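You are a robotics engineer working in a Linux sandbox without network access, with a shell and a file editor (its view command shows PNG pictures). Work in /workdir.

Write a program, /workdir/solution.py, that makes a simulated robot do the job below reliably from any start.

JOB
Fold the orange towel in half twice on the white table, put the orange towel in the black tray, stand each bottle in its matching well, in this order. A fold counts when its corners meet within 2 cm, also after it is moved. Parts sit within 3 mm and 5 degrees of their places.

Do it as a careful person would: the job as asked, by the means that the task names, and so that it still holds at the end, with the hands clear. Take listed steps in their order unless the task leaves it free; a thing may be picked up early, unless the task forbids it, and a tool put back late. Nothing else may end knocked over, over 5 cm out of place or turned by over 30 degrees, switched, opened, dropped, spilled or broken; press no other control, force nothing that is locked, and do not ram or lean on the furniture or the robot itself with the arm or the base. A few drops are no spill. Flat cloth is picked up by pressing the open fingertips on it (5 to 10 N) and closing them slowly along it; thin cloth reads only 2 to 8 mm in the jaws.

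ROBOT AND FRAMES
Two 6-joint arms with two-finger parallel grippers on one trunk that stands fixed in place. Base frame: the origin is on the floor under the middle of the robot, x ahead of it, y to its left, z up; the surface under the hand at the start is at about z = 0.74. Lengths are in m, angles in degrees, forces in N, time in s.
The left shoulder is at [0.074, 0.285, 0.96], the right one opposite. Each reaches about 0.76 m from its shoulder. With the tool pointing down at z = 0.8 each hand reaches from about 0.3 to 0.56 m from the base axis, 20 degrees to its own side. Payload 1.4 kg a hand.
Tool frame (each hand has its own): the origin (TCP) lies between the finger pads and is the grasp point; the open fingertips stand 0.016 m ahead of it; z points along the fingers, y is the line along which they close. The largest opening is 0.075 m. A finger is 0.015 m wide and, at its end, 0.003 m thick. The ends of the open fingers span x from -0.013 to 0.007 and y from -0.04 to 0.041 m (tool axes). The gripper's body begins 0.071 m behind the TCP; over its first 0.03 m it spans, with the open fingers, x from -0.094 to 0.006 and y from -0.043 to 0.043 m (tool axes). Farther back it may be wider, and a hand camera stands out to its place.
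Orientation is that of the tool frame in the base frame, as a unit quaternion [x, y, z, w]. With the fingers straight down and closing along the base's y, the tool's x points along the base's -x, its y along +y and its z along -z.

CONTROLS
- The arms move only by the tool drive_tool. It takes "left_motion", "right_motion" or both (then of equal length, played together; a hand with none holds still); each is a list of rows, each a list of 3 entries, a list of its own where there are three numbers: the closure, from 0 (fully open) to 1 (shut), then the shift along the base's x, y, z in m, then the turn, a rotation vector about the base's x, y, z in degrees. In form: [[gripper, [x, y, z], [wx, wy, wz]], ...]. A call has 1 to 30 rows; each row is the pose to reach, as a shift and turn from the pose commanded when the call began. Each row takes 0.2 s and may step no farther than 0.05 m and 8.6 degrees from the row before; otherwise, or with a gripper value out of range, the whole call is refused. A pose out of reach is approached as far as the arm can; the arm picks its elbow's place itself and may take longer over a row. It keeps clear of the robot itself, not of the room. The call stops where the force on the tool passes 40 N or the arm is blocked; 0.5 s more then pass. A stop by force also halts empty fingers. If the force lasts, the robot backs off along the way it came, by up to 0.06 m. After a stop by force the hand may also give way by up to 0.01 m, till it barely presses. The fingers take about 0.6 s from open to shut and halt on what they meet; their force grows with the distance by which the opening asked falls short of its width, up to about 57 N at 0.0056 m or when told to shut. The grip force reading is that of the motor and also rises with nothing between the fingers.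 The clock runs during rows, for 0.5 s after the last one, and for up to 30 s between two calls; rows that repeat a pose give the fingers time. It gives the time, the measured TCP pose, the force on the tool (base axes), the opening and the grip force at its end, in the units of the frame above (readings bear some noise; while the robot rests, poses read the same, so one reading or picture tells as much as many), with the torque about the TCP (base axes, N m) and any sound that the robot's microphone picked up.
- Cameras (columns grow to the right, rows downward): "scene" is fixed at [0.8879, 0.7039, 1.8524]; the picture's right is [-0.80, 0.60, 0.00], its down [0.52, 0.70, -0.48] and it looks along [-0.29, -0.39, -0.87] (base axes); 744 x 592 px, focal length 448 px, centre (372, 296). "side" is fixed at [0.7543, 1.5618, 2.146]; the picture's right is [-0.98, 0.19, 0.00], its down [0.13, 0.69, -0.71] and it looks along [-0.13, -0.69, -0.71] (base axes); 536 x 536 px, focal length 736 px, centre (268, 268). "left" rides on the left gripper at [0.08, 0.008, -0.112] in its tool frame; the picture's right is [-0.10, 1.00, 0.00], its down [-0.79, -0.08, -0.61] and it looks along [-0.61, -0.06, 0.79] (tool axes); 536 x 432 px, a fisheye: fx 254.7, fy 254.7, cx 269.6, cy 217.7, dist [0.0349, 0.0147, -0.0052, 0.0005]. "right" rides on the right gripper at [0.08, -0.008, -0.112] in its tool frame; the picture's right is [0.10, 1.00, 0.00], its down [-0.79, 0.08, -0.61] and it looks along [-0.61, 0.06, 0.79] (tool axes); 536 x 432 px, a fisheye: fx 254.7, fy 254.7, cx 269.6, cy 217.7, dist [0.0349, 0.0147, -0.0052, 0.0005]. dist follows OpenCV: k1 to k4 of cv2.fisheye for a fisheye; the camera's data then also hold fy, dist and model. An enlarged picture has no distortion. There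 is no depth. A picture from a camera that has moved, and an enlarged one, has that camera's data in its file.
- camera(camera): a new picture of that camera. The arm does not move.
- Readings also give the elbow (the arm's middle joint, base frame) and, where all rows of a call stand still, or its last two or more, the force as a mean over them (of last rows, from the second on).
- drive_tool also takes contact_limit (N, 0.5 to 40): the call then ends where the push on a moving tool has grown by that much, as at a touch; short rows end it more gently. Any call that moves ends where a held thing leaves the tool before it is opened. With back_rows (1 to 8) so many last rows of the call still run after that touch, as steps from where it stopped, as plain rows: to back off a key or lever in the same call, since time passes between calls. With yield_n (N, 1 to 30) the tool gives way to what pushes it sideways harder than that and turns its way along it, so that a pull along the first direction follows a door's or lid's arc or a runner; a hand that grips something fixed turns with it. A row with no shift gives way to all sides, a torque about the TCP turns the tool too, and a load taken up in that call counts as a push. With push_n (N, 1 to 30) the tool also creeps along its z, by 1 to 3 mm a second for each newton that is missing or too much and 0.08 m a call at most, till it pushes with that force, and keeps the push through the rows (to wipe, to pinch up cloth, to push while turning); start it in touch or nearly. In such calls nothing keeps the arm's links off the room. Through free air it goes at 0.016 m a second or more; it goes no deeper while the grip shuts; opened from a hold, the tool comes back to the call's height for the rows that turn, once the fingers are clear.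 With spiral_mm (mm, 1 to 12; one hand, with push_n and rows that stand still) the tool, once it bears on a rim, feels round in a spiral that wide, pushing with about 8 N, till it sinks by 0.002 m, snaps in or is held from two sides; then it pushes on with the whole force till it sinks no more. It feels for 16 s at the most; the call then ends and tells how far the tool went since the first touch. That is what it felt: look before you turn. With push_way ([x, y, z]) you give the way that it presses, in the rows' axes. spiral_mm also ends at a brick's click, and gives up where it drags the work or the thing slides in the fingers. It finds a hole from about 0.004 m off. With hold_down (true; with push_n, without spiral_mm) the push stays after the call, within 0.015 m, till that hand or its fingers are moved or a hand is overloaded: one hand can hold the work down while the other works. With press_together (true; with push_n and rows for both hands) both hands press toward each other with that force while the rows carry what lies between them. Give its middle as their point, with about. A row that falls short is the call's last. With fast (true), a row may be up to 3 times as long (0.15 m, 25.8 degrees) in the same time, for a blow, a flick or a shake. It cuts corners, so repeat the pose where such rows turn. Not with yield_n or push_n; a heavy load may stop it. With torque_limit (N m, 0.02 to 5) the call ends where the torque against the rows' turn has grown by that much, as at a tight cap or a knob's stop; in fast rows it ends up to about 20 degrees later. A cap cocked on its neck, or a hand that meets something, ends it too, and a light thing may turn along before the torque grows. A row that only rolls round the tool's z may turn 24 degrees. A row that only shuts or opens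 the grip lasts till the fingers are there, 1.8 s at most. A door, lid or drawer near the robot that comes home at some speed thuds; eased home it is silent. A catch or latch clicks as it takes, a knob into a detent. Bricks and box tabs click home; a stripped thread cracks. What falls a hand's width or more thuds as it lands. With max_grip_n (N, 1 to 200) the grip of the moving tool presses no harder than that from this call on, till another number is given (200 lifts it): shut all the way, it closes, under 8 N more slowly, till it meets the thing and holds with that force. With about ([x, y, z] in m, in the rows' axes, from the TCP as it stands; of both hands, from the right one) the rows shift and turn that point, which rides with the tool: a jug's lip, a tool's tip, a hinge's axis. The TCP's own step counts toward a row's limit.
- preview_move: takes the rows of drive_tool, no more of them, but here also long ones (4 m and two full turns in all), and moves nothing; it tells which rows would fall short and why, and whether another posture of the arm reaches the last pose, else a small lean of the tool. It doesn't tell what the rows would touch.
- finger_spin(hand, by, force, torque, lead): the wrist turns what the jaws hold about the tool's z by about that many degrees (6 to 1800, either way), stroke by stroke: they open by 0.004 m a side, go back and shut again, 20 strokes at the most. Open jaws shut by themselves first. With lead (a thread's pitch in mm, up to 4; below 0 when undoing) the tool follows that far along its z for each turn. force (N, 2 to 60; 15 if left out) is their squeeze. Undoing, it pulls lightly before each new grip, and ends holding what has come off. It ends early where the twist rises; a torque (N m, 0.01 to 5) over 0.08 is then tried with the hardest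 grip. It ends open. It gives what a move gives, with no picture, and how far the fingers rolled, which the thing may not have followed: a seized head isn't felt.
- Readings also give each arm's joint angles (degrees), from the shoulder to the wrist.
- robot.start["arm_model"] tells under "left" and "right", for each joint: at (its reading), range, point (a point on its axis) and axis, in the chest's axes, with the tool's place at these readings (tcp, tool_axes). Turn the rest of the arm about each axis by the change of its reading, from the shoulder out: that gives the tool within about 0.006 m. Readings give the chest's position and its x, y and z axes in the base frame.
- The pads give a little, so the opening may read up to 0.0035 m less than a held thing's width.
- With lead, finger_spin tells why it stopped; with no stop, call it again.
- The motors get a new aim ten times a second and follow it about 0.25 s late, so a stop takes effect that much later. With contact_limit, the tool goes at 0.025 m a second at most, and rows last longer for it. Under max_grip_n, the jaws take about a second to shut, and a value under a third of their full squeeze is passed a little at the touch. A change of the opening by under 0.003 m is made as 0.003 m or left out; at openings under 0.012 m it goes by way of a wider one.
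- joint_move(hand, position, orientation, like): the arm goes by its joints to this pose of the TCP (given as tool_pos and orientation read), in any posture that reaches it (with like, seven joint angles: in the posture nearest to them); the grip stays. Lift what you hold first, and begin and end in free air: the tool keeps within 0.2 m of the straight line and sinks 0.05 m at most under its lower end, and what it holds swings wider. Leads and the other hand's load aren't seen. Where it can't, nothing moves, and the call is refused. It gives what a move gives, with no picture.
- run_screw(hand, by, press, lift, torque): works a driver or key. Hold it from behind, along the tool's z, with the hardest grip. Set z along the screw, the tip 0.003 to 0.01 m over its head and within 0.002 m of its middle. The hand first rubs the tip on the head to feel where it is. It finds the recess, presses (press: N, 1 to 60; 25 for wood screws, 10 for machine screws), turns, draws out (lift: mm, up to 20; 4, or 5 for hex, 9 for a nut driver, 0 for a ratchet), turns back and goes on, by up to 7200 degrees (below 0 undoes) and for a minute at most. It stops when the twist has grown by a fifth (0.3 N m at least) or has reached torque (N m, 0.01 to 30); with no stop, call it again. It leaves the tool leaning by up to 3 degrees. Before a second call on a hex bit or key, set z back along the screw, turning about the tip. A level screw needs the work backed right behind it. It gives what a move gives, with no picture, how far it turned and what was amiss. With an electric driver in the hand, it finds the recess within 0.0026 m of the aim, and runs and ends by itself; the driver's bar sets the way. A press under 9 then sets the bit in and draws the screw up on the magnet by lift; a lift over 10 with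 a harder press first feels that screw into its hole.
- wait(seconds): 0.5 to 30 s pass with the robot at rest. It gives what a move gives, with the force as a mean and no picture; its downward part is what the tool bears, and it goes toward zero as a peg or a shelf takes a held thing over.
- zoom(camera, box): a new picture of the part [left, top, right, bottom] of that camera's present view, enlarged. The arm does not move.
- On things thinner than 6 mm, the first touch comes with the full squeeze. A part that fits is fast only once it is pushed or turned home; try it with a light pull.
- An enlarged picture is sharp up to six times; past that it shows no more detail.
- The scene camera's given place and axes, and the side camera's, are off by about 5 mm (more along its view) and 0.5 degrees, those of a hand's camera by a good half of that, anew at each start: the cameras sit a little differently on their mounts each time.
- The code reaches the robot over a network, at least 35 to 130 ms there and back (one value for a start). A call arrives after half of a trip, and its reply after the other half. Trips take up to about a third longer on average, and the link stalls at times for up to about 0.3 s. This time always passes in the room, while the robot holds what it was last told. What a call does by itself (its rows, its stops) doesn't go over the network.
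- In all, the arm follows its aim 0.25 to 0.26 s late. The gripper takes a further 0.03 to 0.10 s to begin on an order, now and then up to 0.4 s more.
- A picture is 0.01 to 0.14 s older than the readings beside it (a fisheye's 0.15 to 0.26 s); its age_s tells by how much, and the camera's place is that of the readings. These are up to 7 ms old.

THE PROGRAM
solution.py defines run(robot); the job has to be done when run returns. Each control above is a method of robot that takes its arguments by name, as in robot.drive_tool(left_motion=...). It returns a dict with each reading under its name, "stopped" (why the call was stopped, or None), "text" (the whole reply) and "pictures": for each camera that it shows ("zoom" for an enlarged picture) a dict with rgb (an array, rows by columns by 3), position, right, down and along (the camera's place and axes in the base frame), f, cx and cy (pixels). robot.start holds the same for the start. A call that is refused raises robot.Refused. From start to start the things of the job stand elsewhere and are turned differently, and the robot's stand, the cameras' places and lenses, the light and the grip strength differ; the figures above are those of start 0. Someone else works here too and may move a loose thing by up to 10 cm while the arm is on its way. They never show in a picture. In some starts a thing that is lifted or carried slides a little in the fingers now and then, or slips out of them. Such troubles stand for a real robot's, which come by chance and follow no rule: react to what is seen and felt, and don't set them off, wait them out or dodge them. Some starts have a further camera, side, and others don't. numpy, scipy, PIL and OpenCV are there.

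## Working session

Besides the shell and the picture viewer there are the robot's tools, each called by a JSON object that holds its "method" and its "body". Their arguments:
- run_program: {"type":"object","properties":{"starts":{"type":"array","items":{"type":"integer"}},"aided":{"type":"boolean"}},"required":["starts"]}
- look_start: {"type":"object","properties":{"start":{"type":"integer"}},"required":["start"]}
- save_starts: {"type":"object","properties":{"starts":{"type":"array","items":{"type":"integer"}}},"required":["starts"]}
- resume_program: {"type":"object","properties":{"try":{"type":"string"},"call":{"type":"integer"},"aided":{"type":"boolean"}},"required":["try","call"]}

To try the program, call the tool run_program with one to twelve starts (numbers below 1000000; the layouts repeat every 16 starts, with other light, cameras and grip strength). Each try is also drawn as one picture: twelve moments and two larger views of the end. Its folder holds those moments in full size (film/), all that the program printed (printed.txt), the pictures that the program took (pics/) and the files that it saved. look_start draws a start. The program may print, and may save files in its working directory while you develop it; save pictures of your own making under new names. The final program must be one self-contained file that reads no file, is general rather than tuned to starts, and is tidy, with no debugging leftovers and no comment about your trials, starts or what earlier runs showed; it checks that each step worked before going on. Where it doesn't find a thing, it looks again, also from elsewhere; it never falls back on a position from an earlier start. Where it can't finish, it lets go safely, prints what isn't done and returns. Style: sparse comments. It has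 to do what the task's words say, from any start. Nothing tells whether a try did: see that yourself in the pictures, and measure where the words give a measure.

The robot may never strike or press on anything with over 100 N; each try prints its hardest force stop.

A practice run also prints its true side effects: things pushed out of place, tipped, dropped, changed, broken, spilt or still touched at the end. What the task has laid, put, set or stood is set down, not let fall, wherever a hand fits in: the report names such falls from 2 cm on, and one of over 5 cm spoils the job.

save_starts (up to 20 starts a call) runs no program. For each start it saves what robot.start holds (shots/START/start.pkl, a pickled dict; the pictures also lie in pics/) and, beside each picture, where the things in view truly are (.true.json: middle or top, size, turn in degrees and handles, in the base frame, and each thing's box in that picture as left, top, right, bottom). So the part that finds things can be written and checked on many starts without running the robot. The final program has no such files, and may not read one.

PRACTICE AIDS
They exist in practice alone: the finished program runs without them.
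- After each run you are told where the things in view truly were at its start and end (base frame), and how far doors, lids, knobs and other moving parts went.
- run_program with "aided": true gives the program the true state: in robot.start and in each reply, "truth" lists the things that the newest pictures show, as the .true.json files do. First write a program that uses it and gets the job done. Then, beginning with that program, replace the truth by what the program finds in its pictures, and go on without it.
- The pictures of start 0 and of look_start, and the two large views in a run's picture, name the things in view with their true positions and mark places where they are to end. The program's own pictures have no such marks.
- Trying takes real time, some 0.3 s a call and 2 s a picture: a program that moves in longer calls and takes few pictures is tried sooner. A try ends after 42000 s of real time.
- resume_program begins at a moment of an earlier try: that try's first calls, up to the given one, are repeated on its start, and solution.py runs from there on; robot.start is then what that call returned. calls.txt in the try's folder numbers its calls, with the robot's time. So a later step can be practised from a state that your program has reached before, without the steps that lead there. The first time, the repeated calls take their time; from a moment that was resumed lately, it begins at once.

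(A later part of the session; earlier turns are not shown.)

```bash
cd /workdir; python3 -c "
import json,pickle
for i in range(16):
    t=json.load(open(f'shots/{i}/pics/000_scene.true.json'))
    s=pickle.load(open(f'shots/{i}/start.pkl','rb'))
    print(i, s['pictures']['scene']['position'], s['pictures']['scene']['f'],s['pictures']['scene']['rgb'].shape, s['pictures']['side']['position'], s['pictures']['side']['f'], s['left_tool_pos'], s['right_tool_pos'], s['chest position'] if 'chest position' in s else None)
    for o in (t if isinstance(t,list) else t['things']):
        print('   ',{k:v for k,v in o.items() if k!='box'})
" | cut -c1-260
```

```text
0 [0.8879 0.7039 1.8524] 448.3 (592, 744, 3) [0.7543 1.5618 2.146 ] 736.3 [0.2737, 0.0223, 0.9589] [0.3493, -0.276, 0.9586] [-0.0002, 0.0, 0.9601]
    {'name': 'orange towel', 'centre': [0.423, 0.229, 0.76], 'corners': [[0.557, 0.095, 0.746], [0.535, 0.298, 0.781], [0.341, 0.305, 0.747], [0.308, 0.188, 0.743]], 'top_z': 0.813, 'own_corners': [[0.398, 0.278, 0.743], [0.293, 0.218, 0.743], [0.557, 0.095, 0
    {'name': 'white table', 'top': [0.55, 0.065, 0.74], 'size': [1.19, 0.71], 'yaw': -90.0}
    {'name': 'black tray', 'top': [0.37, -0.158, 0.744], 'size': [0.232, 0.268], 'yaw': -90.0}
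    {'name': 'glaze bottle', 'centre': [0.266, -0.332, 0.795], 'size': [0.042, 0.042, 0.11], 'yaw': 4.0, 'tilt': 0, 'foot_top_z': [0.74, 0.85]}
    {'name': 'polish bottle', 'centre': [0.383, -0.345, 0.795], 'size': [0.04, 0.04, 0.11], 'yaw': -53.0, 'tilt': 0, 'foot_top_z': [0.74, 0.85]}
    {'name': 'sealant bottle', 'centre': [0.661, -0.224, 0.79], 'size': [0.036, 0.036, 0.1], 'yaw': -32.0, 'tilt': 0, 'foot_top_z': [0.74, 0.84]}
    {'name': 'compound bottle', 'centre': [0.274, -0.435, 0.79], 'size': [0.04, 0.04, 0.1], 'yaw': 103.0, 'tilt': 0, 'foot_top_z': [0.74, 0.84]}
    {'name': 'wax bottle', 'centre': [0.682, -0.352, 0.785], 'size': [0.042, 0.042, 0.09], 'yaw': -171.0, 'tilt': 0, 'foot_top_z': [0.74, 0.83]}
    {'name': 'black tray', 'centre': [0.37, -0.125, 0.755], 'size': [0.31, 0.28, 0.03], 'yaw': -90.0, 'tilt': 0, 'foot_top_z': [0.74, 0.77]}
1 [0.7795 0.9494 1.6934] 463.0 (592, 744, 3) [ 0.6257 -0.8503  1.6935] 576.8 [0.272, 0.0335, 0.9593] [0.2099, -0.5155, 1.0054] [0.0, 0.0, 0.96]
    {'name': 'orange towel', 'centre': [0.506, 0.284, 0.761], 'corners': [[0.542, 0.16, 0.743], [0.619, 0.328, 0.784], [0.479, 0.391, 0.743], [0.38, 0.297, 0.743]], 'top_z': 0.806, 'own_corners': [[0.497, 0.341, 0.743], [0.38, 0.297, 0.743], [0.609, 0.182, 0.7
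    {'name': 'white table', 'top': [0.6, 0.065, 0.74], 'size': [1.19, 0.71], 'yaw': -90.0}
    {'name': 'black tray', 'top': [0.42, -0.158, 0.744], 'size': [0.232, 0.268], 'yaw': -90.0}
    {'name': 'glaze bottle', 'centre': [0.331, -0.355, 0.795], 'size': [0.042, 0.042, 0.11], 'yaw': 174.0, 'tilt': 0, 'foot_top_z': [0.74, 0.85]}
    {'name': 'polish bottle', 'centre': [0.449, -0.423, 0.795], 'size': [0.04, 0.04, 0.11], 'yaw': 26.0, 'tilt': 0, 'foot_top_z': [0.74, 0.85]}
    {'name': 'sealant bottle', 'centre': [0.375, -0.418, 0.79], 'size': [0.036, 0.036, 0.1], 'yaw': -113.0, 'tilt': 0, 'foot_top_z': [0.74, 0.84]}
    {'name': 'compound bottle', 'centre': [0.449, -0.331, 0.79], 'size': [0.04, 0.04, 0.1], 'yaw': 153.0, 'tilt': 0, 'foot_top_z': [0.74, 0.84]}
    {'name': 'wax bottle', 'centre': [0.698, -0.322, 0.785], 'size': [0.042, 0.042, 0.09], 'yaw': 121.0, 'tilt': 0, 'foot_top_z': [0.74, 0.83]}
    {'name': 'black tray', 'centre': [0.42, -0.125, 0.755], 'size': [0.31, 0.28, 0.03], 'yaw': -90.0, 'tilt': 0, 'foot_top_z': [0.74, 0.77]}
2 [ 0.7554 -0.7581  1.6748] 708.4 (592, 744, 3) [-1.1109 -1.2835  2.2395] 736.3 [0.3049, 0.1419, 0.959] [0.26, -0.4709, 1.0114] [-0.0, -0.0002, 0.9599]
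    {'name': 'orange towel', 'centre': [0.401, 0.299, 0.761], 'corners': [[0.555, 0.202, 0.746], [0.471, 0.377, 0.761], [0.337, 0.397, 0.768], [0.298, 0.255, 0.744]], 'top_z': 0.805, 'own_corners': [[0.381, 0.376, 0.743], [0.305, 0.28, 0.743], [0.555, 0.202, 0
    {'name': 'white table', 'top': [0.5, 0.165, 0.74], 'size': [1.19, 0.71], 'yaw': -90.0}
    {'name': 'black tray', 'top': [0.32, -0.058, 0.744], 'size': [0.232, 0.268], 'yaw': -90.0}
    {'name': 'glaze bottle', 'centre': [0.23, -0.24, 0.795], 'size': [0.042, 0.042, 0.11], 'yaw': -153.0, 'tilt': 0, 'foot_top_z': [0.74, 0.85]}
    {'name': 'polish bottle', 'centre': [0.319, -0.304, 0.795], 'size': [0.04, 0.04, 0.11], 'yaw': 35.0, 'tilt': 0, 'foot_top_z': [0.74, 0.85]}
    {'name': 'sealant bottle', 'centre': [0.592, -0.2, 0.79], 'size': [0.036, 0.036, 0.1], 'yaw': -62.0, 'tilt': 0, 'foot_top_z': [0.74, 0.84]}
    {'name': 'compound bottle', 'centre': [0.459, -0.337, 0.79], 'size': [0.04, 0.04, 0.1], 'yaw': 74.0, 'tilt': 0, 'foot_top_z': [0.74, 0.84]}
    {'name': 'wax bottle', 'centre': [0.611, -0.043, 0.785], 'size': [0.042, 0.042, 0.09], 'yaw': -3.0, 'tilt': 0, 'foot_top_z': [0.74, 0.83]}
    {'name': 'black tray', 'centre': [0.32, -0.025, 0.755], 'size': [0.31, 0.28, 0.03], 'yaw': -90.0, 'tilt': 0, 'foot_top_z': [0.74, 0.77]}
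    {'name': 'timing belt', 'centre': [0.38, -0.685, 0.751], 'size': [0.137, 0.043, 0.022], 'yaw': 0.0, 'tilt': 0, 'foot_top_z': [0.74, 0.762]}
    {'name': 'brown kit box lid flap', 'centre': [0.335, -0.791, 0.741], 'handles': [[0.335, -0.778, 0.741]], 'moves': 'turns', 'axis': [1.0, 0.0, 0.0], 'pivot': [0.335, -0.81, 0.741], 'now': 0.0, 'shut_open': [90.0, 0.0]}
3 [ 0.5742 -0.9543  1.6474] 663.1 (592, 744, 3) [0.8549 0.9652 1.6472] 423.5 [0.2724, 0.0416, 0.959] [0.2537, -0.5913, 0.9599] [0.0001, -0.0001, 0.9599]
    {'name': 'orange towel', 'centre': [0.486, 0.254, 0.76], 'corners': [[0.404, 0.165, 0.743], [0.67, 0.215, 0.745], [0.536, 0.357, 0.751], [0.364, 0.294, 0.743]], 'top_z': 0.806, 'own_corners': [[0.396, 0.308, 0.743], [0.38, 0.19, 0.743], [0.67, 0.215, 0.745
    {'name': 'white table', 'top': [0.6, 0.065, 0.74], 'size': [1.19, 0.71], 'yaw': -90.0}
    {'name': 'black tray', 'top': [0.42, -0.158, 0.744], 'size': [0.232, 0.268], 'yaw': -90.0}
    {'name': 'glaze bottle', 'centre': [0.506, -0.456, 0.795], 'size': [0.042, 0.042, 0.11], 'yaw': -60.0, 'tilt': 0, 'foot_top_z': [0.74, 0.85]}
    {'name': 'polish bottle', 'centre': [0.4, -0.483, 0.795], 'size': [0.04, 0.04, 0.11], 'yaw': 138.0, 'tilt': 0, 'foot_top_z': [0.74, 0.85]}
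    {'name': 'sealant bottle', 'centre': [0.682, -0.286, 0.79], 'size': [0.036, 0.036, 0.1], 'yaw': 160.0, 'tilt': 0, 'foot_top_z': [0.74, 0.84]}
    {'name': 'compound bottle', 'centre': [0.368, -0.352, 0.79], 'size': [0.04, 0.04, 0.1], 'yaw': 158.0, 'tilt': 0, 'foot_top_z': [0.74, 0.84]}
    {'name': 'wax bottle', 'centre': [0.59, -0.333, 0.785], 'size': [0.042, 0.042, 0.09], 'yaw': 37.0, 'tilt': 0, 'foot_top_z': [0.74, 0.83]}
    {'name': 'black tray', 'centre': [0.42, -0.125, 0.755], 'size': [0.31, 0.28, 0.03], 'yaw': -90.0, 'tilt': 0, 'foot_top_z': [0.74, 0.77]}
    {'name': 'timing belt', 'centre': [0.48, -0.785, 0.751], 'size': [0.137, 0.043, 0.022], 'yaw': 0.0, 'tilt': 0, 'foot_top_z': [0.74, 0.762]}
    {'name': 'brown kit box lid flap', 'centre': [0.435, -0.891, 0.741], 'handles': [[0.435, -0.878, 0.741]], 'moves': 'turns', 'axis': [1.0, 0.0, 0.0], 'pivot': [0.435, -0.91, 0.741], 'now': 0.0, 'shut_open': [90.0, 0.0]}
4 [0.7848 1.3714 1.6516] 780.1 (592, 744, 3) [ 0.432  -0.8232  1.7774] 518.4 [0.2737, 0.0217, 0.9592] [0.1915, -0.5255, 0.983] [0.0001, -0.0, 0.96]
    {'name': 'orange towel', 'centre': [0.543, 0.241, 0.76], 'corners': [[0.679, 0.142, 0.745], [0.661, 0.316, 0.764], [0.487, 0.337, 0.763], [0.422, 0.212, 0.743]], 'top_z': 0.815, 'own_corners': [[0.516, 0.29, 0.743], [0.416, 0.228, 0.743], [0.679, 0.142, 0.
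    {'name': 'white table', 'top': [0.65, 0.015, 0.74], 'size': [1.19, 0.71], 'yaw': -90.0}
    {'name': 'black tray', 'top': [0.47, -0.208, 0.744], 'size': [0.232, 0.268], 'yaw': -90.0}
    {'name': 'glaze bottle', 'centre': [0.37, -0.38, 0.795], 'size': [0.042, 0.042, 0.11], 'yaw': -150.0, 'tilt': 0, 'foot_top_z': [0.74, 0.85]}
    {'name': 'polish bottle', 'centre': [0.534, -0.501, 0.795], 'size': [0.04, 0.04, 0.11], 'yaw': -34.0, 'tilt': 0, 'foot_top_z': [0.74, 0.85]}
    {'name': 'sealant bottle', 'centre': [0.709, -0.353, 0.79], 'size': [0.036, 0.036, 0.1], 'yaw': -66.0, 'tilt': 0, 'foot_top_z': [0.74, 0.84]}
    {'name': 'compound bottle', 'centre': [0.383, -0.514, 0.79], 'size': [0.04, 0.04, 0.1], 'yaw': -171.0, 'tilt': 0, 'foot_top_z': [0.74, 0.84]}
    {'name': 'wax bottle', 'centre': [0.491, -0.424, 0.785], 'size': [0.042, 0.042, 0.09], 'yaw': 53.0, 'tilt': 0, 'foot_top_z': [0.74, 0.83]}
    {'name': 'black tray', 'centre': [0.47, -0.175, 0.755], 'size': [0.31, 0.28, 0.03], 'yaw': -90.0, 'tilt': 0, 'foot_top_z': [0.74, 0.77]}
5 [ 0.5861 -1.144   1.947 ] 813.3 (592, 744, 3) [0.6344 0.8968 1.716 ] 435.7 [0.2743, 0.0082, 0.9595] [0.1737, -0.5278, 0.9982] [0.0001, 0.0001, 0.9599]
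    {'name': 'orange towel', 'centre': [0.368, 0.237, 0.761], 'corners': [[0.276, 0.17, 0.743], [0.524, 0.147, 0.746], [0.393, 0.35, 0.746], [0.284, 0.312, 0.745]], 'top_z': 0.81, 'own_corners': [[0.336, 0.307, 0.743], [0.25, 0.215, 0.743], [0.524, 0.147, 0.74
    {'name': 'white table', 'top': [0.5, 0.015, 0.74], 'size': [1.19, 0.71], 'yaw': -90.0}
    {'name': 'black tray', 'top': [0.32, -0.208, 0.744], 'size': [0.232, 0.268], 'yaw': -90.0}
    {'name': 'glaze bottle', 'centre': [0.297, -0.411, 0.795], 'size': [0.042, 0.042, 0.11], 'yaw': -22.0, 'tilt': 0, 'foot_top_z': [0.74, 0.85]}
    {'name': 'polish bottle', 'centre': [0.202, -0.494, 0.795], 'size': [0.04, 0.04, 0.11], 'yaw': -43.0, 'tilt': 0, 'foot_top_z': [0.74, 0.85]}
    {'name': 'sealant bottle', 'centre': [0.614, -0.326, 0.79], 'size': [0.036, 0.036, 0.1], 'yaw': 104.0, 'tilt': 0, 'foot_top_z': [0.74, 0.84]}
    {'name': 'compound bottle', 'centre': [0.535, -0.355, 0.79], 'size': [0.04, 0.04, 0.1], 'yaw': 24.0, 'tilt': 0, 'foot_top_z': [0.74, 0.84]}
    {'name': 'wax bottle', 'centre': [0.464, -0.414, 0.785], 'size': [0.042, 0.042, 0.09], 'yaw': -92.0, 'tilt': 0, 'foot_top_z': [0.74, 0.83]}
    {'name': 'black tray', 'centre': [0.32, -0.175, 0.755], 'size': [0.31, 0.28, 0.03], 'yaw': -90.0, 'tilt': 0, 'foot_top_z': [0.74, 0.77]}
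    {'name': 'timing belt', 'centre': [0.38, -0.835, 0.751], 'size': [0.137, 0.043, 0.022], 'yaw': 0.0, 'tilt': 0, 'foot_top_z': [0.74, 0.762]}
6 [ 0.6393 -0.7878  1.8375] 757.7 (592, 744, 3) [0.7315 1.203  1.9823] 600.2 [0.2677, 0.0519, 0.9596] [0.2567, -0.5898, 0.9599] [0.0001, -0.0002, 0.96]
    {'name': 'orange towel', 'centre': [0.469, 0.289, 0.76], 'corners': [[0.599, 0.153, 0.746], [0.579, 0.35, 0.773], [0.416, 0.391, 0.749], [0.346, 0.263, 0.743]], 'top_z': 0.804, 'own_corners': [[0.447, 0.352, 0.743], [0.341, 0.279, 0.743], [0.599, 0.153, 0.
    {'name': 'white table', 'top': [0.6, 0.065, 0.74], 'size': [1.19, 0.71], 'yaw': -90.0}
    {'name': 'black tray', 'top': [0.42, -0.158, 0.744], 'size': [0.232, 0.268], 'yaw': -90.0}
    {'name': 'glaze bottle', 'centre': [0.252, -0.382, 0.795], 'size': [0.042, 0.042, 0.11], 'yaw': -143.0, 'tilt': 0, 'foot_top_z': [0.74, 0.85]}
    {'name': 'polish bottle', 'centre': [0.349, -0.343, 0.795], 'size': [0.04, 0.04, 0.11], 'yaw': -166.0, 'tilt': 0, 'foot_top_z': [0.74, 0.85]}
    {'name': 'sealant bottle', 'centre': [0.665, -0.273, 0.79], 'size': [0.036, 0.036, 0.1], 'yaw': 138.0, 'tilt': 0, 'foot_top_z': [0.74, 0.84]}
    {'name': 'compound bottle', 'centre': [0.419, -0.407, 0.79], 'size': [0.04, 0.04, 0.1], 'yaw': -111.0, 'tilt': 0, 'foot_top_z': [0.74, 0.84]}
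    {'name': 'wax bottle', 'centre': [0.562, -0.37, 0.785], 'size': [0.042, 0.042, 0.09], 'yaw': 127.0, 'tilt': 0, 'foot_top_z': [0.74, 0.83]}
    {'name': 'black tray', 'centre': [0.42, -0.125, 0.755], 'size': [0.31, 0.28, 0.03], 'yaw': -90.0, 'tilt': 0, 'foot_top_z': [0.74, 0.77]}
    {'name': 'timing belt', 'centre': [0.48, -0.785, 0.751], 'size': [0.137, 0.043, 0.022], 'yaw': 0.0, 'tilt': 0, 'foot_top_z': [0.74, 0.762]}
    {'name': 'brown kit box lid flap', 'centre': [0.435, -0.891, 0.741], 'handles': [[0.435, -0.878, 0.741]], 'moves': 'turns', 'axis': [1.0, 0.0, 0.0], 'pivot': [0.435, -0.91, 0.741], 'now': 0.0, 'shut_open': [90.0, 0.0]}
7 [ 0.6817 -0.8888  1.558 ] 630.5 (592, 744, 3) [-0.3808 -0.473   1.5578] 664.2 [0.2706, 0.0469, 0.959] [0.3368, -0.2069, 0.9588] [-0.0, -0.0, 0.9599]
    {'name': 'orange towel', 'centre': [0.398, 0.407, 0.759], 'corners': [[0.332, 0.312, 0.743], [0.573, 0.357, 0.745], [0.408, 0.523, 0.743], [0.279, 0.446, 0.756]], 'top_z': 0.816, 'own_corners': [[0.324, 0.462, 0.743], [0.294, 0.348, 0.743], [0.573, 0.357, 
    {'name': 'white table', 'top': [0.55, 0.115, 0.74], 'size': [1.19, 0.71], 'yaw': -90.0}
    {'name': 'black tray', 'top': [0.37, -0.108, 0.744], 'size': [0.232, 0.268], 'yaw': -90.0}
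    {'name': 'glaze bottle', 'centre': [0.327, -0.305, 0.795], 'size': [0.042, 0.042, 0.11], 'yaw': 20.0, 'tilt': 0, 'foot_top_z': [0.74, 0.85]}
    {'name': 'polish bottle', 'centre': [0.395, -0.37, 0.795], 'size': [0.04, 0.04, 0.11], 'yaw': 10.0, 'tilt': 0, 'foot_top_z': [0.74, 0.85]}
    {'name': 'sealant bottle', 'centre': [0.257, -0.414, 0.79], 'size': [0.036, 0.036, 0.1], 'yaw': 83.0, 'tilt': 0, 'foot_top_z': [0.74, 0.84]}
    {'name': 'compound bottle', 'centre': [0.481, -0.403, 0.79], 'size': [0.04, 0.04, 0.1], 'yaw': 16.0, 'tilt': 0, 'foot_top_z': [0.74, 0.84]}
    {'name': 'wax bottle', 'centre': [0.638, -0.307, 0.785], 'size': [0.042, 0.042, 0.09], 'yaw': 86.0, 'tilt': 0, 'foot_top_z': [0.74, 0.83]}
    {'name': 'black tray', 'centre': [0.37, -0.075, 0.755], 'size': [0.31, 0.28, 0.03], 'yaw': -90.0, 'tilt': 0, 'foot_top_z': [0.74, 0.77]}
8 [ 0.5972 -0.7517  1.7548] 742.2 (592, 744, 3) [0.7766 1.0015 1.7546] 410.1 [0.3064, 0.1363, 0.9589] [0.2504, -0.4792, 0.9827] [-0.0001, -0.0001, 0.96]
    {'name': 'orange towel', 'centre': [0.514, 0.331, 0.757], 'corners': [[0.44, 0.23, 0.743], [0.696, 0.282, 0.746], [0.568, 0.46, 0.759], [0.387, 0.369, 0.759]], 'top_z': 0.801, 'own_corners': [[0.42, 0.381, 0.743], [0.425, 0.267, 0.743], [0.696, 0.282, 0.74
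    {'name': 'white table', 'top': [0.6, 0.165, 0.74], 'size': [1.19, 0.71], 'yaw': -90.0}
    {'name': 'black tray', 'top': [0.42, -0.058, 0.744], 'size': [0.232, 0.268], 'yaw': -90.0}
    {'name': 'glaze bottle', 'centre': [0.317, -0.303, 0.795], 'size': [0.042, 0.042, 0.11], 'yaw': -42.0, 'tilt': 0, 'foot_top_z': [0.74, 0.85]}
    {'name': 'polish bottle', 'centre': [0.559, -0.305, 0.795], 'size': [0.04, 0.04, 0.11], 'yaw': 73.0, 'tilt': 0, 'foot_top_z': [0.74, 0.85]}
    {'name': 'sealant bottle', 'centre': [0.497, -0.231, 0.79], 'size': [0.036, 0.036, 0.1], 'yaw': 166.0, 'tilt': 0, 'foot_top_z': [0.74, 0.84]}
    {'name': 'compound bottle', 'centre': [0.666, -0.306, 0.79], 'size': [0.04, 0.04, 0.1], 'yaw': -68.0, 'tilt': 0, 'foot_top_z': [0.74, 0.84]}
    {'name': 'wax bottle', 'centre': [0.35, -0.231, 0.785], 'size': [0.042, 0.042, 0.09], 'yaw': 157.0, 'tilt': 0, 'foot_top_z': [0.74, 0.83]}
    {'name': 'black tray', 'centre': [0.42, -0.025, 0.755], 'size': [0.31, 0.28, 0.03], 'yaw': -90.0, 'tilt': 0, 'foot_top_z': [0.74, 0.77]}
    {'name': 'timing belt', 'centre': [0.48, -0.685, 0.751], 'size': [0.137, 0.043, 0.022], 'yaw': 0.0, 'tilt': 0, 'foot_top_z': [0.74, 0.762]}
    {'name': 'brown kit box lid flap', 'centre': [0.435, -0.791, 0.741], 'handles': [[0.435, -0.778, 0.741]], 'moves': 'turns', 'axis': [1.0, 0.0, 0.0], 'pivot': [0.435, -0.81, 0.741], 'now': 0.0, 'shut_open': [90.0, 0.0]}
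9 [ 0.8772 -0.9017  1.6405] 593.2 (592, 744, 3) [0.6215 0.8354 1.8024] 477.2 [0.2734, 0.0192, 0.9595] [0.1915, -0.5267, 1.0297] [0.0, -0.0001, 0.96]
    {'name': 'orange towel', 'centre': [0.547, 0.208, 0.759], 'corners': [[0.683, 0.078, 0.745], [0.633, 0.291, 0.749], [0.476, 0.299, 0.756], [0.432, 0.175, 0.744]], 'top_z': 0.801, 'own_corners': [[0.536, 0.275, 0.744], [0.444, 0.196, 0.743], [0.683, 0.078, 
    {'name': 'white table', 'top': [0.65, 0.015, 0.74], 'size': [1.19, 0.71], 'yaw': -90.0}
    {'name': 'black tray', 'top': [0.47, -0.208, 0.744], 'size': [0.232, 0.268], 'yaw': -90.0}
    {'name': 'glaze bottle', 'centre': [0.366, -0.401, 0.795], 'size': [0.042, 0.042, 0.11], 'yaw': -32.0, 'tilt': 0, 'foot_top_z': [0.74, 0.85]}
    {'name': 'polish bottle', 'centre': [0.578, -0.475, 0.795], 'size': [0.04, 0.04, 0.11], 'yaw': -21.0, 'tilt': 0, 'foot_top_z': [0.74, 0.85]}
    {'name': 'sealant bottle', 'centre': [0.5, -0.46, 0.79], 'size': [0.036, 0.036, 0.1], 'yaw': -180.0, 'tilt': 0, 'foot_top_z': [0.74, 0.84]}
    {'name': 'compound bottle', 'centre': [0.461, -0.383, 0.79], 'size': [0.04, 0.04, 0.1], 'yaw': -35.0, 'tilt': 0, 'foot_top_z': [0.74, 0.84]}
    {'name': 'wax bottle', 'centre': [0.689, -0.463, 0.785], 'size': [0.042, 0.042, 0.09], 'yaw': 178.0, 'tilt': 0, 'foot_top_z': [0.74, 0.83]}
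    {'name': 'black tray', 'centre': [0.47, -0.175, 0.755], 'size': [0.31, 0.28, 0.03], 'yaw': -90.0, 'tilt': 0, 'foot_top_z': [0.74, 0.77]}
10 [ 0.7977 -0.8062  1.5043] 652.1 (592, 744, 3) [0.5201 1.1911 1.504 ] 504.0 [0.2551, 0.094, 1.0039] [0.341, -0.1995, 0.9586] [-0.0003, -0.0001, 0.96]
    {'name': 'orange towel', 'centre': [0.391, 0.441, 0.758], 'corners': [[0.319, 0.339, 0.743], [0.572, 0.387, 0.745], [0.443, 0.557, 0.776], [0.265, 0.478, 0.743]], 'top_z': 0.8, 'own_corners': [[0.297, 0.494, 0.743], [0.282, 0.376, 0.743], [0.572, 0.387, 0.
    {'name': 'white table', 'top': [0.5, 0.165, 0.74], 'size': [1.19, 0.71], 'yaw': -90.0}
    {'name': 'black tray', 'top': [0.32, -0.058, 0.744], 'size': [0.232, 0.268], 'yaw': -90.0}
    {'name': 'glaze bottle', 'centre': [0.537, -0.105, 0.795], 'size': [0.042, 0.042, 0.11], 'yaw': 32.0, 'tilt': 0, 'foot_top_z': [0.74, 0.85]}
    {'name': 'polish bottle', 'centre': [0.228, -0.286, 0.795], 'size': [0.04, 0.04, 0.11], 'yaw': -157.0, 'tilt': 0, 'foot_top_z': [0.74, 0.85]}
    {'name': 'sealant bottle', 'centre': [0.314, -0.278, 0.79], 'size': [0.036, 0.036, 0.1], 'yaw': -179.0, 'tilt': 0, 'foot_top_z': [0.74, 0.84]}
    {'name': 'compound bottle', 'centre': [0.374, -0.335, 0.79], 'size': [0.04, 0.04, 0.1], 'yaw': 69.0, 'tilt': 0, 'foot_top_z': [0.74, 0.84]}
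    {'name': 'wax bottle', 'centre': [0.691, -0.154, 0.785], 'size': [0.042, 0.042, 0.09], 'yaw': -141.0, 'tilt': 0, 'foot_top_z': [0.74, 0.83]}
    {'name': 'black tray', 'centre': [0.32, -0.025, 0.755], 'size': [0.31, 0.28, 0.03], 'yaw': -90.0, 'tilt': 0, 'foot_top_z': [0.74, 0.77]}
11 [ 0.6769 -0.9272  1.5681] 705.0 (592, 744, 3) [0.8298 1.1044 1.5679] 453.5 [0.3241, 0.0772, 0.9597] [0.2243, -0.5016, 1.0173] [-0.0, 0.0, 0.9599]
    {'name': 'orange towel', 'centre': [0.482, 0.33, 0.759], 'corners': [[0.646, 0.242, 0.745], [0.547, 0.428, 0.744], [0.388, 0.4, 0.758], [0.384, 0.266, 0.743]], 'top_z': 0.803, 'own_corners': [[0.441, 0.406, 0.744], [0.368, 0.296, 0.743], [0.646, 0.242, 0.7
    {'name': 'white table', 'top': [0.65, 0.115, 0.74], 'size': [1.19, 0.71], 'yaw': -90.0}
    {'name': 'black tray', 'top': [0.47, -0.108, 0.744], 'size': [0.232, 0.268], 'yaw': -90.0}
    {'name': 'glaze bottle', 'centre': [0.496, -0.403, 0.795], 'size': [0.042, 0.042, 0.11], 'yaw': -163.0, 'tilt': 0, 'foot_top_z': [0.74, 0.85]}
    {'name': 'polish bottle', 'centre': [0.49, -0.294, 0.795], 'size': [0.04, 0.04, 0.11], 'yaw': -110.0, 'tilt': 0, 'foot_top_z': [0.74, 0.85]}
    {'name': 'sealant bottle', 'centre': [0.338, -0.301, 0.79], 'size': [0.036, 0.036, 0.1], 'yaw': 148.0, 'tilt': 0, 'foot_top_z': [0.74, 0.84]}
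    {'name': 'compound bottle', 'centre': [0.413, -0.314, 0.79], 'size': [0.04, 0.04, 0.1], 'yaw': 54.0, 'tilt': 0, 'foot_top_z': [0.74, 0.84]}
    {'name': 'wax bottle', 'centre': [0.42, -0.432, 0.785], 'size': [0.042, 0.042, 0.09], 'yaw': 91.0, 'tilt': 0, 'foot_top_z': [0.74, 0.83]}
    {'name': 'black tray', 'centre': [0.47, -0.075, 0.755], 'size': [0.31, 0.28, 0.03], 'yaw': -90.0, 'tilt': 0, 'foot_top_z': [0.74, 0.77]}
12 [0.9856 0.8847 1.7551] 451.4 (592, 744, 3) [ 0.8654 -0.793   1.7555] 493.8 [0.3253, 0.0905, 0.9594] [0.2941, -0.5607, 0.9587] [-0.0001, -0.0001, 0.9601]
    {'name': 'orange towel', 'centre': [0.568, 0.34, 0.758], 'corners': [[0.486, 0.245, 0.743], [0.734, 0.286, 0.746], [0.665, 0.436, 0.758], [0.457, 0.386, 0.782]], 'top_z': 0.804, 'own_corners': [[0.517, 0.393, 0.743], [0.452, 0.284, 0.743], [0.734, 0.286, 0
    {'name': 'white table', 'top': [0.65, 0.115, 0.74], 'size': [1.19, 0.71], 'yaw': -90.0}
    {'name': 'black tray', 'top': [0.47, -0.108, 0.744], 'size': [0.232, 0.268], 'yaw': -90.0}
    {'name': 'glaze bottle', 'centre': [0.397, -0.325, 0.795], 'size': [0.042, 0.042, 0.11], 'yaw': 175.0, 'tilt': 0, 'foot_top_z': [0.74, 0.85]}
    {'name': 'polish bottle', 'centre': [0.549, -0.28, 0.795], 'size': [0.04, 0.04, 0.11], 'yaw': -102.0, 'tilt': 0, 'foot_top_z': [0.74, 0.85]}
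    {'name': 'sealant bottle', 'centre': [0.729, -0.203, 0.79], 'size': [0.036, 0.036, 0.1], 'yaw': 67.0, 'tilt': 0, 'foot_top_z': [0.74, 0.84]}
    {'name': 'compound bottle', 'centre': [0.321, -0.295, 0.79], 'size': [0.04, 0.04, 0.1], 'yaw': -160.0, 'tilt': 0, 'foot_top_z': [0.74, 0.84]}
    {'name': 'wax bottle', 'centre': [0.527, -0.355, 0.785], 'size': [0.042, 0.042, 0.09], 'yaw': 179.0, 'tilt': 0, 'foot_top_z': [0.74, 0.83]}
    {'name': 'black tray', 'centre': [0.47, -0.075, 0.755], 'size': [0.31, 0.28, 0.03], 'yaw': -90.0, 'tilt': 0, 'foot_top_z': [0.74, 0.77]}
    {'name': 'timing belt', 'centre': [0.53, -0.735, 0.751], 'size': [0.137, 0.043, 0.022], 'yaw': 0.0, 'tilt': 0, 'foot_top_z': [0.74, 0.762]}
    {'name': 'brown kit box lid flap', 'centre': [0.485, -0.841, 0.741], 'handles': [[0.485, -0.828, 0.741]], 'moves': 'turns', 'axis': [1.0, 0.0, 0.0], 'pivot': [0.485, -0.86, 0.741], 'now': 0.0, 'shut_open': [90.0, 0.0]}
    {'name': 'brown kit box left lid wing', 'centre': [0.374, -0.943, 0.741], 'handles': [[0.361, -0.932, 0.741]], 'moves': 'turns', 'axis': [0.0, 1.0, 0.0], 'pivot': [0.393, -0.947, 0.741], 'now': 0.0, 'shut_open': [90.0, 0.0]}
13 [ 0.7643 -0.8575  1.7415] 648.1 (592, 744, 3) [1.0111 0.7852 1.7413] 402.1 [0.2725, 0.0305, 0.9591] [0.1868, -0.523, 1.0127] [0.0, 0.0001, 0.96]
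    {'name': 'orange towel', 'centre': [0.463, 0.168, 0.761], 'corners': [[0.538, 0.061, 0.743], [0.531, 0.259, 0.753], [0.4, 0.262, 0.749], [0.355, 0.128, 0.744]], 'top_z': 0.805, 'own_corners': [[0.446, 0.237, 0.743], [0.363, 0.152, 0.743], [0.596, 0.103, 0.
    {'name': 'white table', 'top': [0.65, 0.015, 0.74], 'size': [1.19, 0.71], 'yaw': -90.0}
    {'name': 'black tray', 'top': [0.47, -0.208, 0.744], 'size': [0.232, 0.268], 'yaw': -90.0}
    {'name': 'glaze bottle', 'centre': [0.339, -0.383, 0.795], 'size': [0.042, 0.042, 0.11], 'yaw': 102.0, 'tilt': 0, 'foot_top_z': [0.74, 0.85]}
    {'name': 'polish bottle', 'centre': [0.507, -0.378, 0.795], 'size': [0.04, 0.04, 0.11], 'yaw': -86.0, 'tilt': 0, 'foot_top_z': [0.74, 0.85]}
    {'name': 'sealant bottle', 'centre': [0.317, -0.462, 0.79], 'size': [0.036, 0.036, 0.1], 'yaw': 25.0, 'tilt': 0, 'foot_top_z': [0.74, 0.84]}
    {'name': 'compound bottle', 'centre': [0.4, -0.479, 0.79], 'size': [0.04, 0.04, 0.1], 'yaw': -57.0, 'tilt': 0, 'foot_top_z': [0.74, 0.84]}
    {'name': 'wax bottle', 'centre': [0.639, -0.391, 0.785], 'size': [0.042, 0.042, 0.09], 'yaw': -43.0, 'tilt': 0, 'foot_top_z': [0.74, 0.83]}
    {'name': 'black tray', 'centre': [0.47, -0.175, 0.755], 'size': [0.31, 0.28, 0.03], 'yaw': -90.0, 'tilt': 0, 'foot_top_z': [0.74, 0.77]}
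14 [ 0.7116 -1.2025  1.7535] 813.3 (592, 744, 3) [0.8918 1.0719 1.5652] 432.2 [0.3247, 0.0857, 0.9585] [0.2329, -0.4952, 1.007] [-0.0, 0.0, 0.9601]
    {'name': 'orange towel', 'centre': [0.505, 0.301, 0.761], 'corners': [[0.447, 0.21, 0.743], [0.676, 0.253, 0.745], [0.519, 0.42, 0.744], [0.394, 0.252, 0.743]], 'top_z': 0.808, 'own_corners': [[0.462, 0.36, 0.743], [0.394, 0.252, 0.743], [0.676, 0.253, 0.7
    {'name': 'white table', 'top': [0.65, 0.115, 0.74], 'size': [1.19, 0.71], 'yaw': -90.0}
    {'name': 'black tray', 'top': [0.47, -0.108, 0.744], 'size': [0.232, 0.268], 'yaw': -90.0}
    {'name': 'glaze bottle', 'centre': [0.437, -0.388, 0.795], 'size': [0.042, 0.042, 0.11], 'yaw': -154.0, 'tilt': 0, 'foot_top_z': [0.74, 0.85]}
    {'name': 'polish bottle', 'centre': [0.514, -0.387, 0.795], 'size': [0.04, 0.04, 0.11], 'yaw': -126.0, 'tilt': 0, 'foot_top_z': [0.74, 0.85]}
    {'name': 'sealant bottle', 'centre': [0.534, -0.306, 0.79], 'size': [0.036, 0.036, 0.1], 'yaw': -42.0, 'tilt': 0, 'foot_top_z': [0.74, 0.84]}
    {'name': 'compound bottle', 'centre': [0.339, -0.334, 0.79], 'size': [0.04, 0.04, 0.1], 'yaw': 60.0, 'tilt': 0, 'foot_top_z': [0.74, 0.84]}
    {'name': 'wax bottle', 'centre': [0.788, -0.207, 0.785], 'size': [0.042, 0.042, 0.09], 'yaw': 98.0, 'tilt': 0, 'foot_top_z': [0.74, 0.83]}
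    {'name': 'black tray', 'centre': [0.47, -0.075, 0.755], 'size': [0.31, 0.28, 0.03], 'yaw': -90.0, 'tilt': 0, 'foot_top_z': [0.74, 0.77]}
15 [ 0.782  -0.668   1.7795] 590.2 (592, 744, 3) [0.8075 0.8875 1.7792] 454.1 [0.2595, 0.0836, 1.0018] [0.3122, -0.2421, 0.9587] [0.0001, 0.0001, 0.9599]
    {'name': 'orange towel', 'centre': [0.442, 0.337, 0.759], 'corners': [[0.594, 0.226, 0.747], [0.535, 0.412, 0.755], [0.353, 0.408, 0.761], [0.336, 0.287, 0.743]], 'top_z': 0.803, 'own_corners': [[0.431, 0.39, 0.743], [0.325, 0.319, 0.743], [0.594, 0.226, 0
    {'name': 'white table', 'top': [0.55, 0.115, 0.74], 'size': [1.19, 0.71], 'yaw': -90.0}
    {'name': 'black tray', 'top': [0.37, -0.108, 0.744], 'size': [0.232, 0.268], 'yaw': -90.0}
    {'name': 'glaze bottle', 'centre': [0.284, -0.402, 0.795], 'size': [0.042, 0.042, 0.11], 'yaw': 40.0, 'tilt': 0, 'foot_top_z': [0.74, 0.85]}
    {'name': 'polish bottle', 'centre': [0.578, -0.117, 0.795], 'size': [0.04, 0.04, 0.11], 'yaw': 149.0, 'tilt': 0, 'foot_top_z': [0.74, 0.85]}
    {'name': 'sealant bottle', 'centre': [0.736, -0.26, 0.79], 'size': [0.036, 0.036, 0.1], 'yaw': 174.0, 'tilt': 0, 'foot_top_z': [0.74, 0.84]}
    {'name': 'compound bottle', 'centre': [0.405, -0.394, 0.79], 'size': [0.04, 0.04, 0.1], 'yaw': 57.0, 'tilt': 0, 'foot_top_z': [0.74, 0.84]}
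    {'name': 'wax bottle', 'centre': [0.394, -0.316, 0.785], 'size': [0.042, 0.042, 0.09], 'yaw': 118.0, 'tilt': 0, 'foot_top_z': [0.74, 0.83]}
    {'name': 'black tray', 'centre': [0.37, -0.075, 0.755], 'size': [0.31, 0.28, 0.03], 'yaw': -90.0, 'tilt': 0, 'foot_top_z': [0.74, 0.77]}
```

```bash
cd /workdir; python3 -c "
import json,pickle
for i in range(16):
    t=json.load(open(f'shots/{i}/pics/000_scene.true.json'))
    o=t['things'][0]; print(i,o['own_corners'],o['lies_open'])
from PIL import Image
for cam in ['scene','side','left']:
    ims=[Image.open(f'shots/{i}/pics/000_{cam}.png') for i in range(16)]
    w,h=ims[0].size
    for half in range(2):
        M=Image.new('RGB',(w*3,h*3))
        for k,im in enumerate(ims[half*8:half*8+8]): M.paste(im,((k%3)*w,(k//3)*h))
        M.save(f'/tmp/m_{cam}_{half}.png')
"
```

```text
0 [[0.398, 0.278, 0.743], [0.293, 0.218, 0.743], [0.557, 0.095, 0.746], [0.434, 0.325, 0.747]] 0.35
1 [[0.497, 0.341, 0.743], [0.38, 0.297, 0.743], [0.609, 0.182, 0.745], [0.541, 0.387, 0.744]] 0.31
2 [[0.381, 0.376, 0.743], [0.305, 0.28, 0.743], [0.555, 0.202, 0.746], [0.42, 0.399, 0.753]] 0.31
3 [[0.396, 0.308, 0.743], [0.38, 0.19, 0.743], [0.67, 0.215, 0.745], [0.472, 0.356, 0.745]] 0.33
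4 [[0.516, 0.29, 0.743], [0.416, 0.228, 0.743], [0.679, 0.142, 0.745], [0.58, 0.362, 0.744]] 0.34
5 [[0.336, 0.307, 0.743], [0.25, 0.215, 0.743], [0.524, 0.147, 0.746], [0.393, 0.35, 0.746]] 0.3
6 [[0.447, 0.352, 0.743], [0.341, 0.279, 0.743], [0.599, 0.153, 0.746], [0.488, 0.399, 0.746]] 0.35
7 [[0.324, 0.462, 0.743], [0.294, 0.348, 0.743], [0.573, 0.357, 0.745], [0.408, 0.523, 0.743]] 0.31
8 [[0.42, 0.381, 0.743], [0.425, 0.267, 0.743], [0.696, 0.282, 0.746], [0.507, 0.446, 0.744]] 0.37
9 [[0.536, 0.275, 0.744], [0.444, 0.196, 0.743], [0.683, 0.078, 0.745], [0.569, 0.313, 0.745]] 0.33
10 [[0.297, 0.494, 0.743], [0.282, 0.376, 0.743], [0.572, 0.387, 0.745], [0.384, 0.566, 0.743]] 0.36
11 [[0.441, 0.406, 0.744], [0.368, 0.296, 0.743], [0.646, 0.242, 0.745], [0.479, 0.433, 0.747]] 0.32
12 [[0.517, 0.393, 0.743], [0.452, 0.284, 0.743], [0.734, 0.286, 0.746], [0.581, 0.444, 0.743]] 0.36
13 [[0.446, 0.237, 0.743], [0.363, 0.152, 0.743], [0.596, 0.103, 0.743], [0.467, 0.261, 0.757]] 0.29
14 [[0.462, 0.36, 0.743], [0.394, 0.252, 0.743], [0.676, 0.253, 0.745], [0.519, 0.42, 0.744]] 0.3
15 [[0.431, 0.39, 0.743], [0.325, 0.319, 0.743], [0.594, 0.226, 0.747], [0.461, 0.445, 0.745]] 0.34
```

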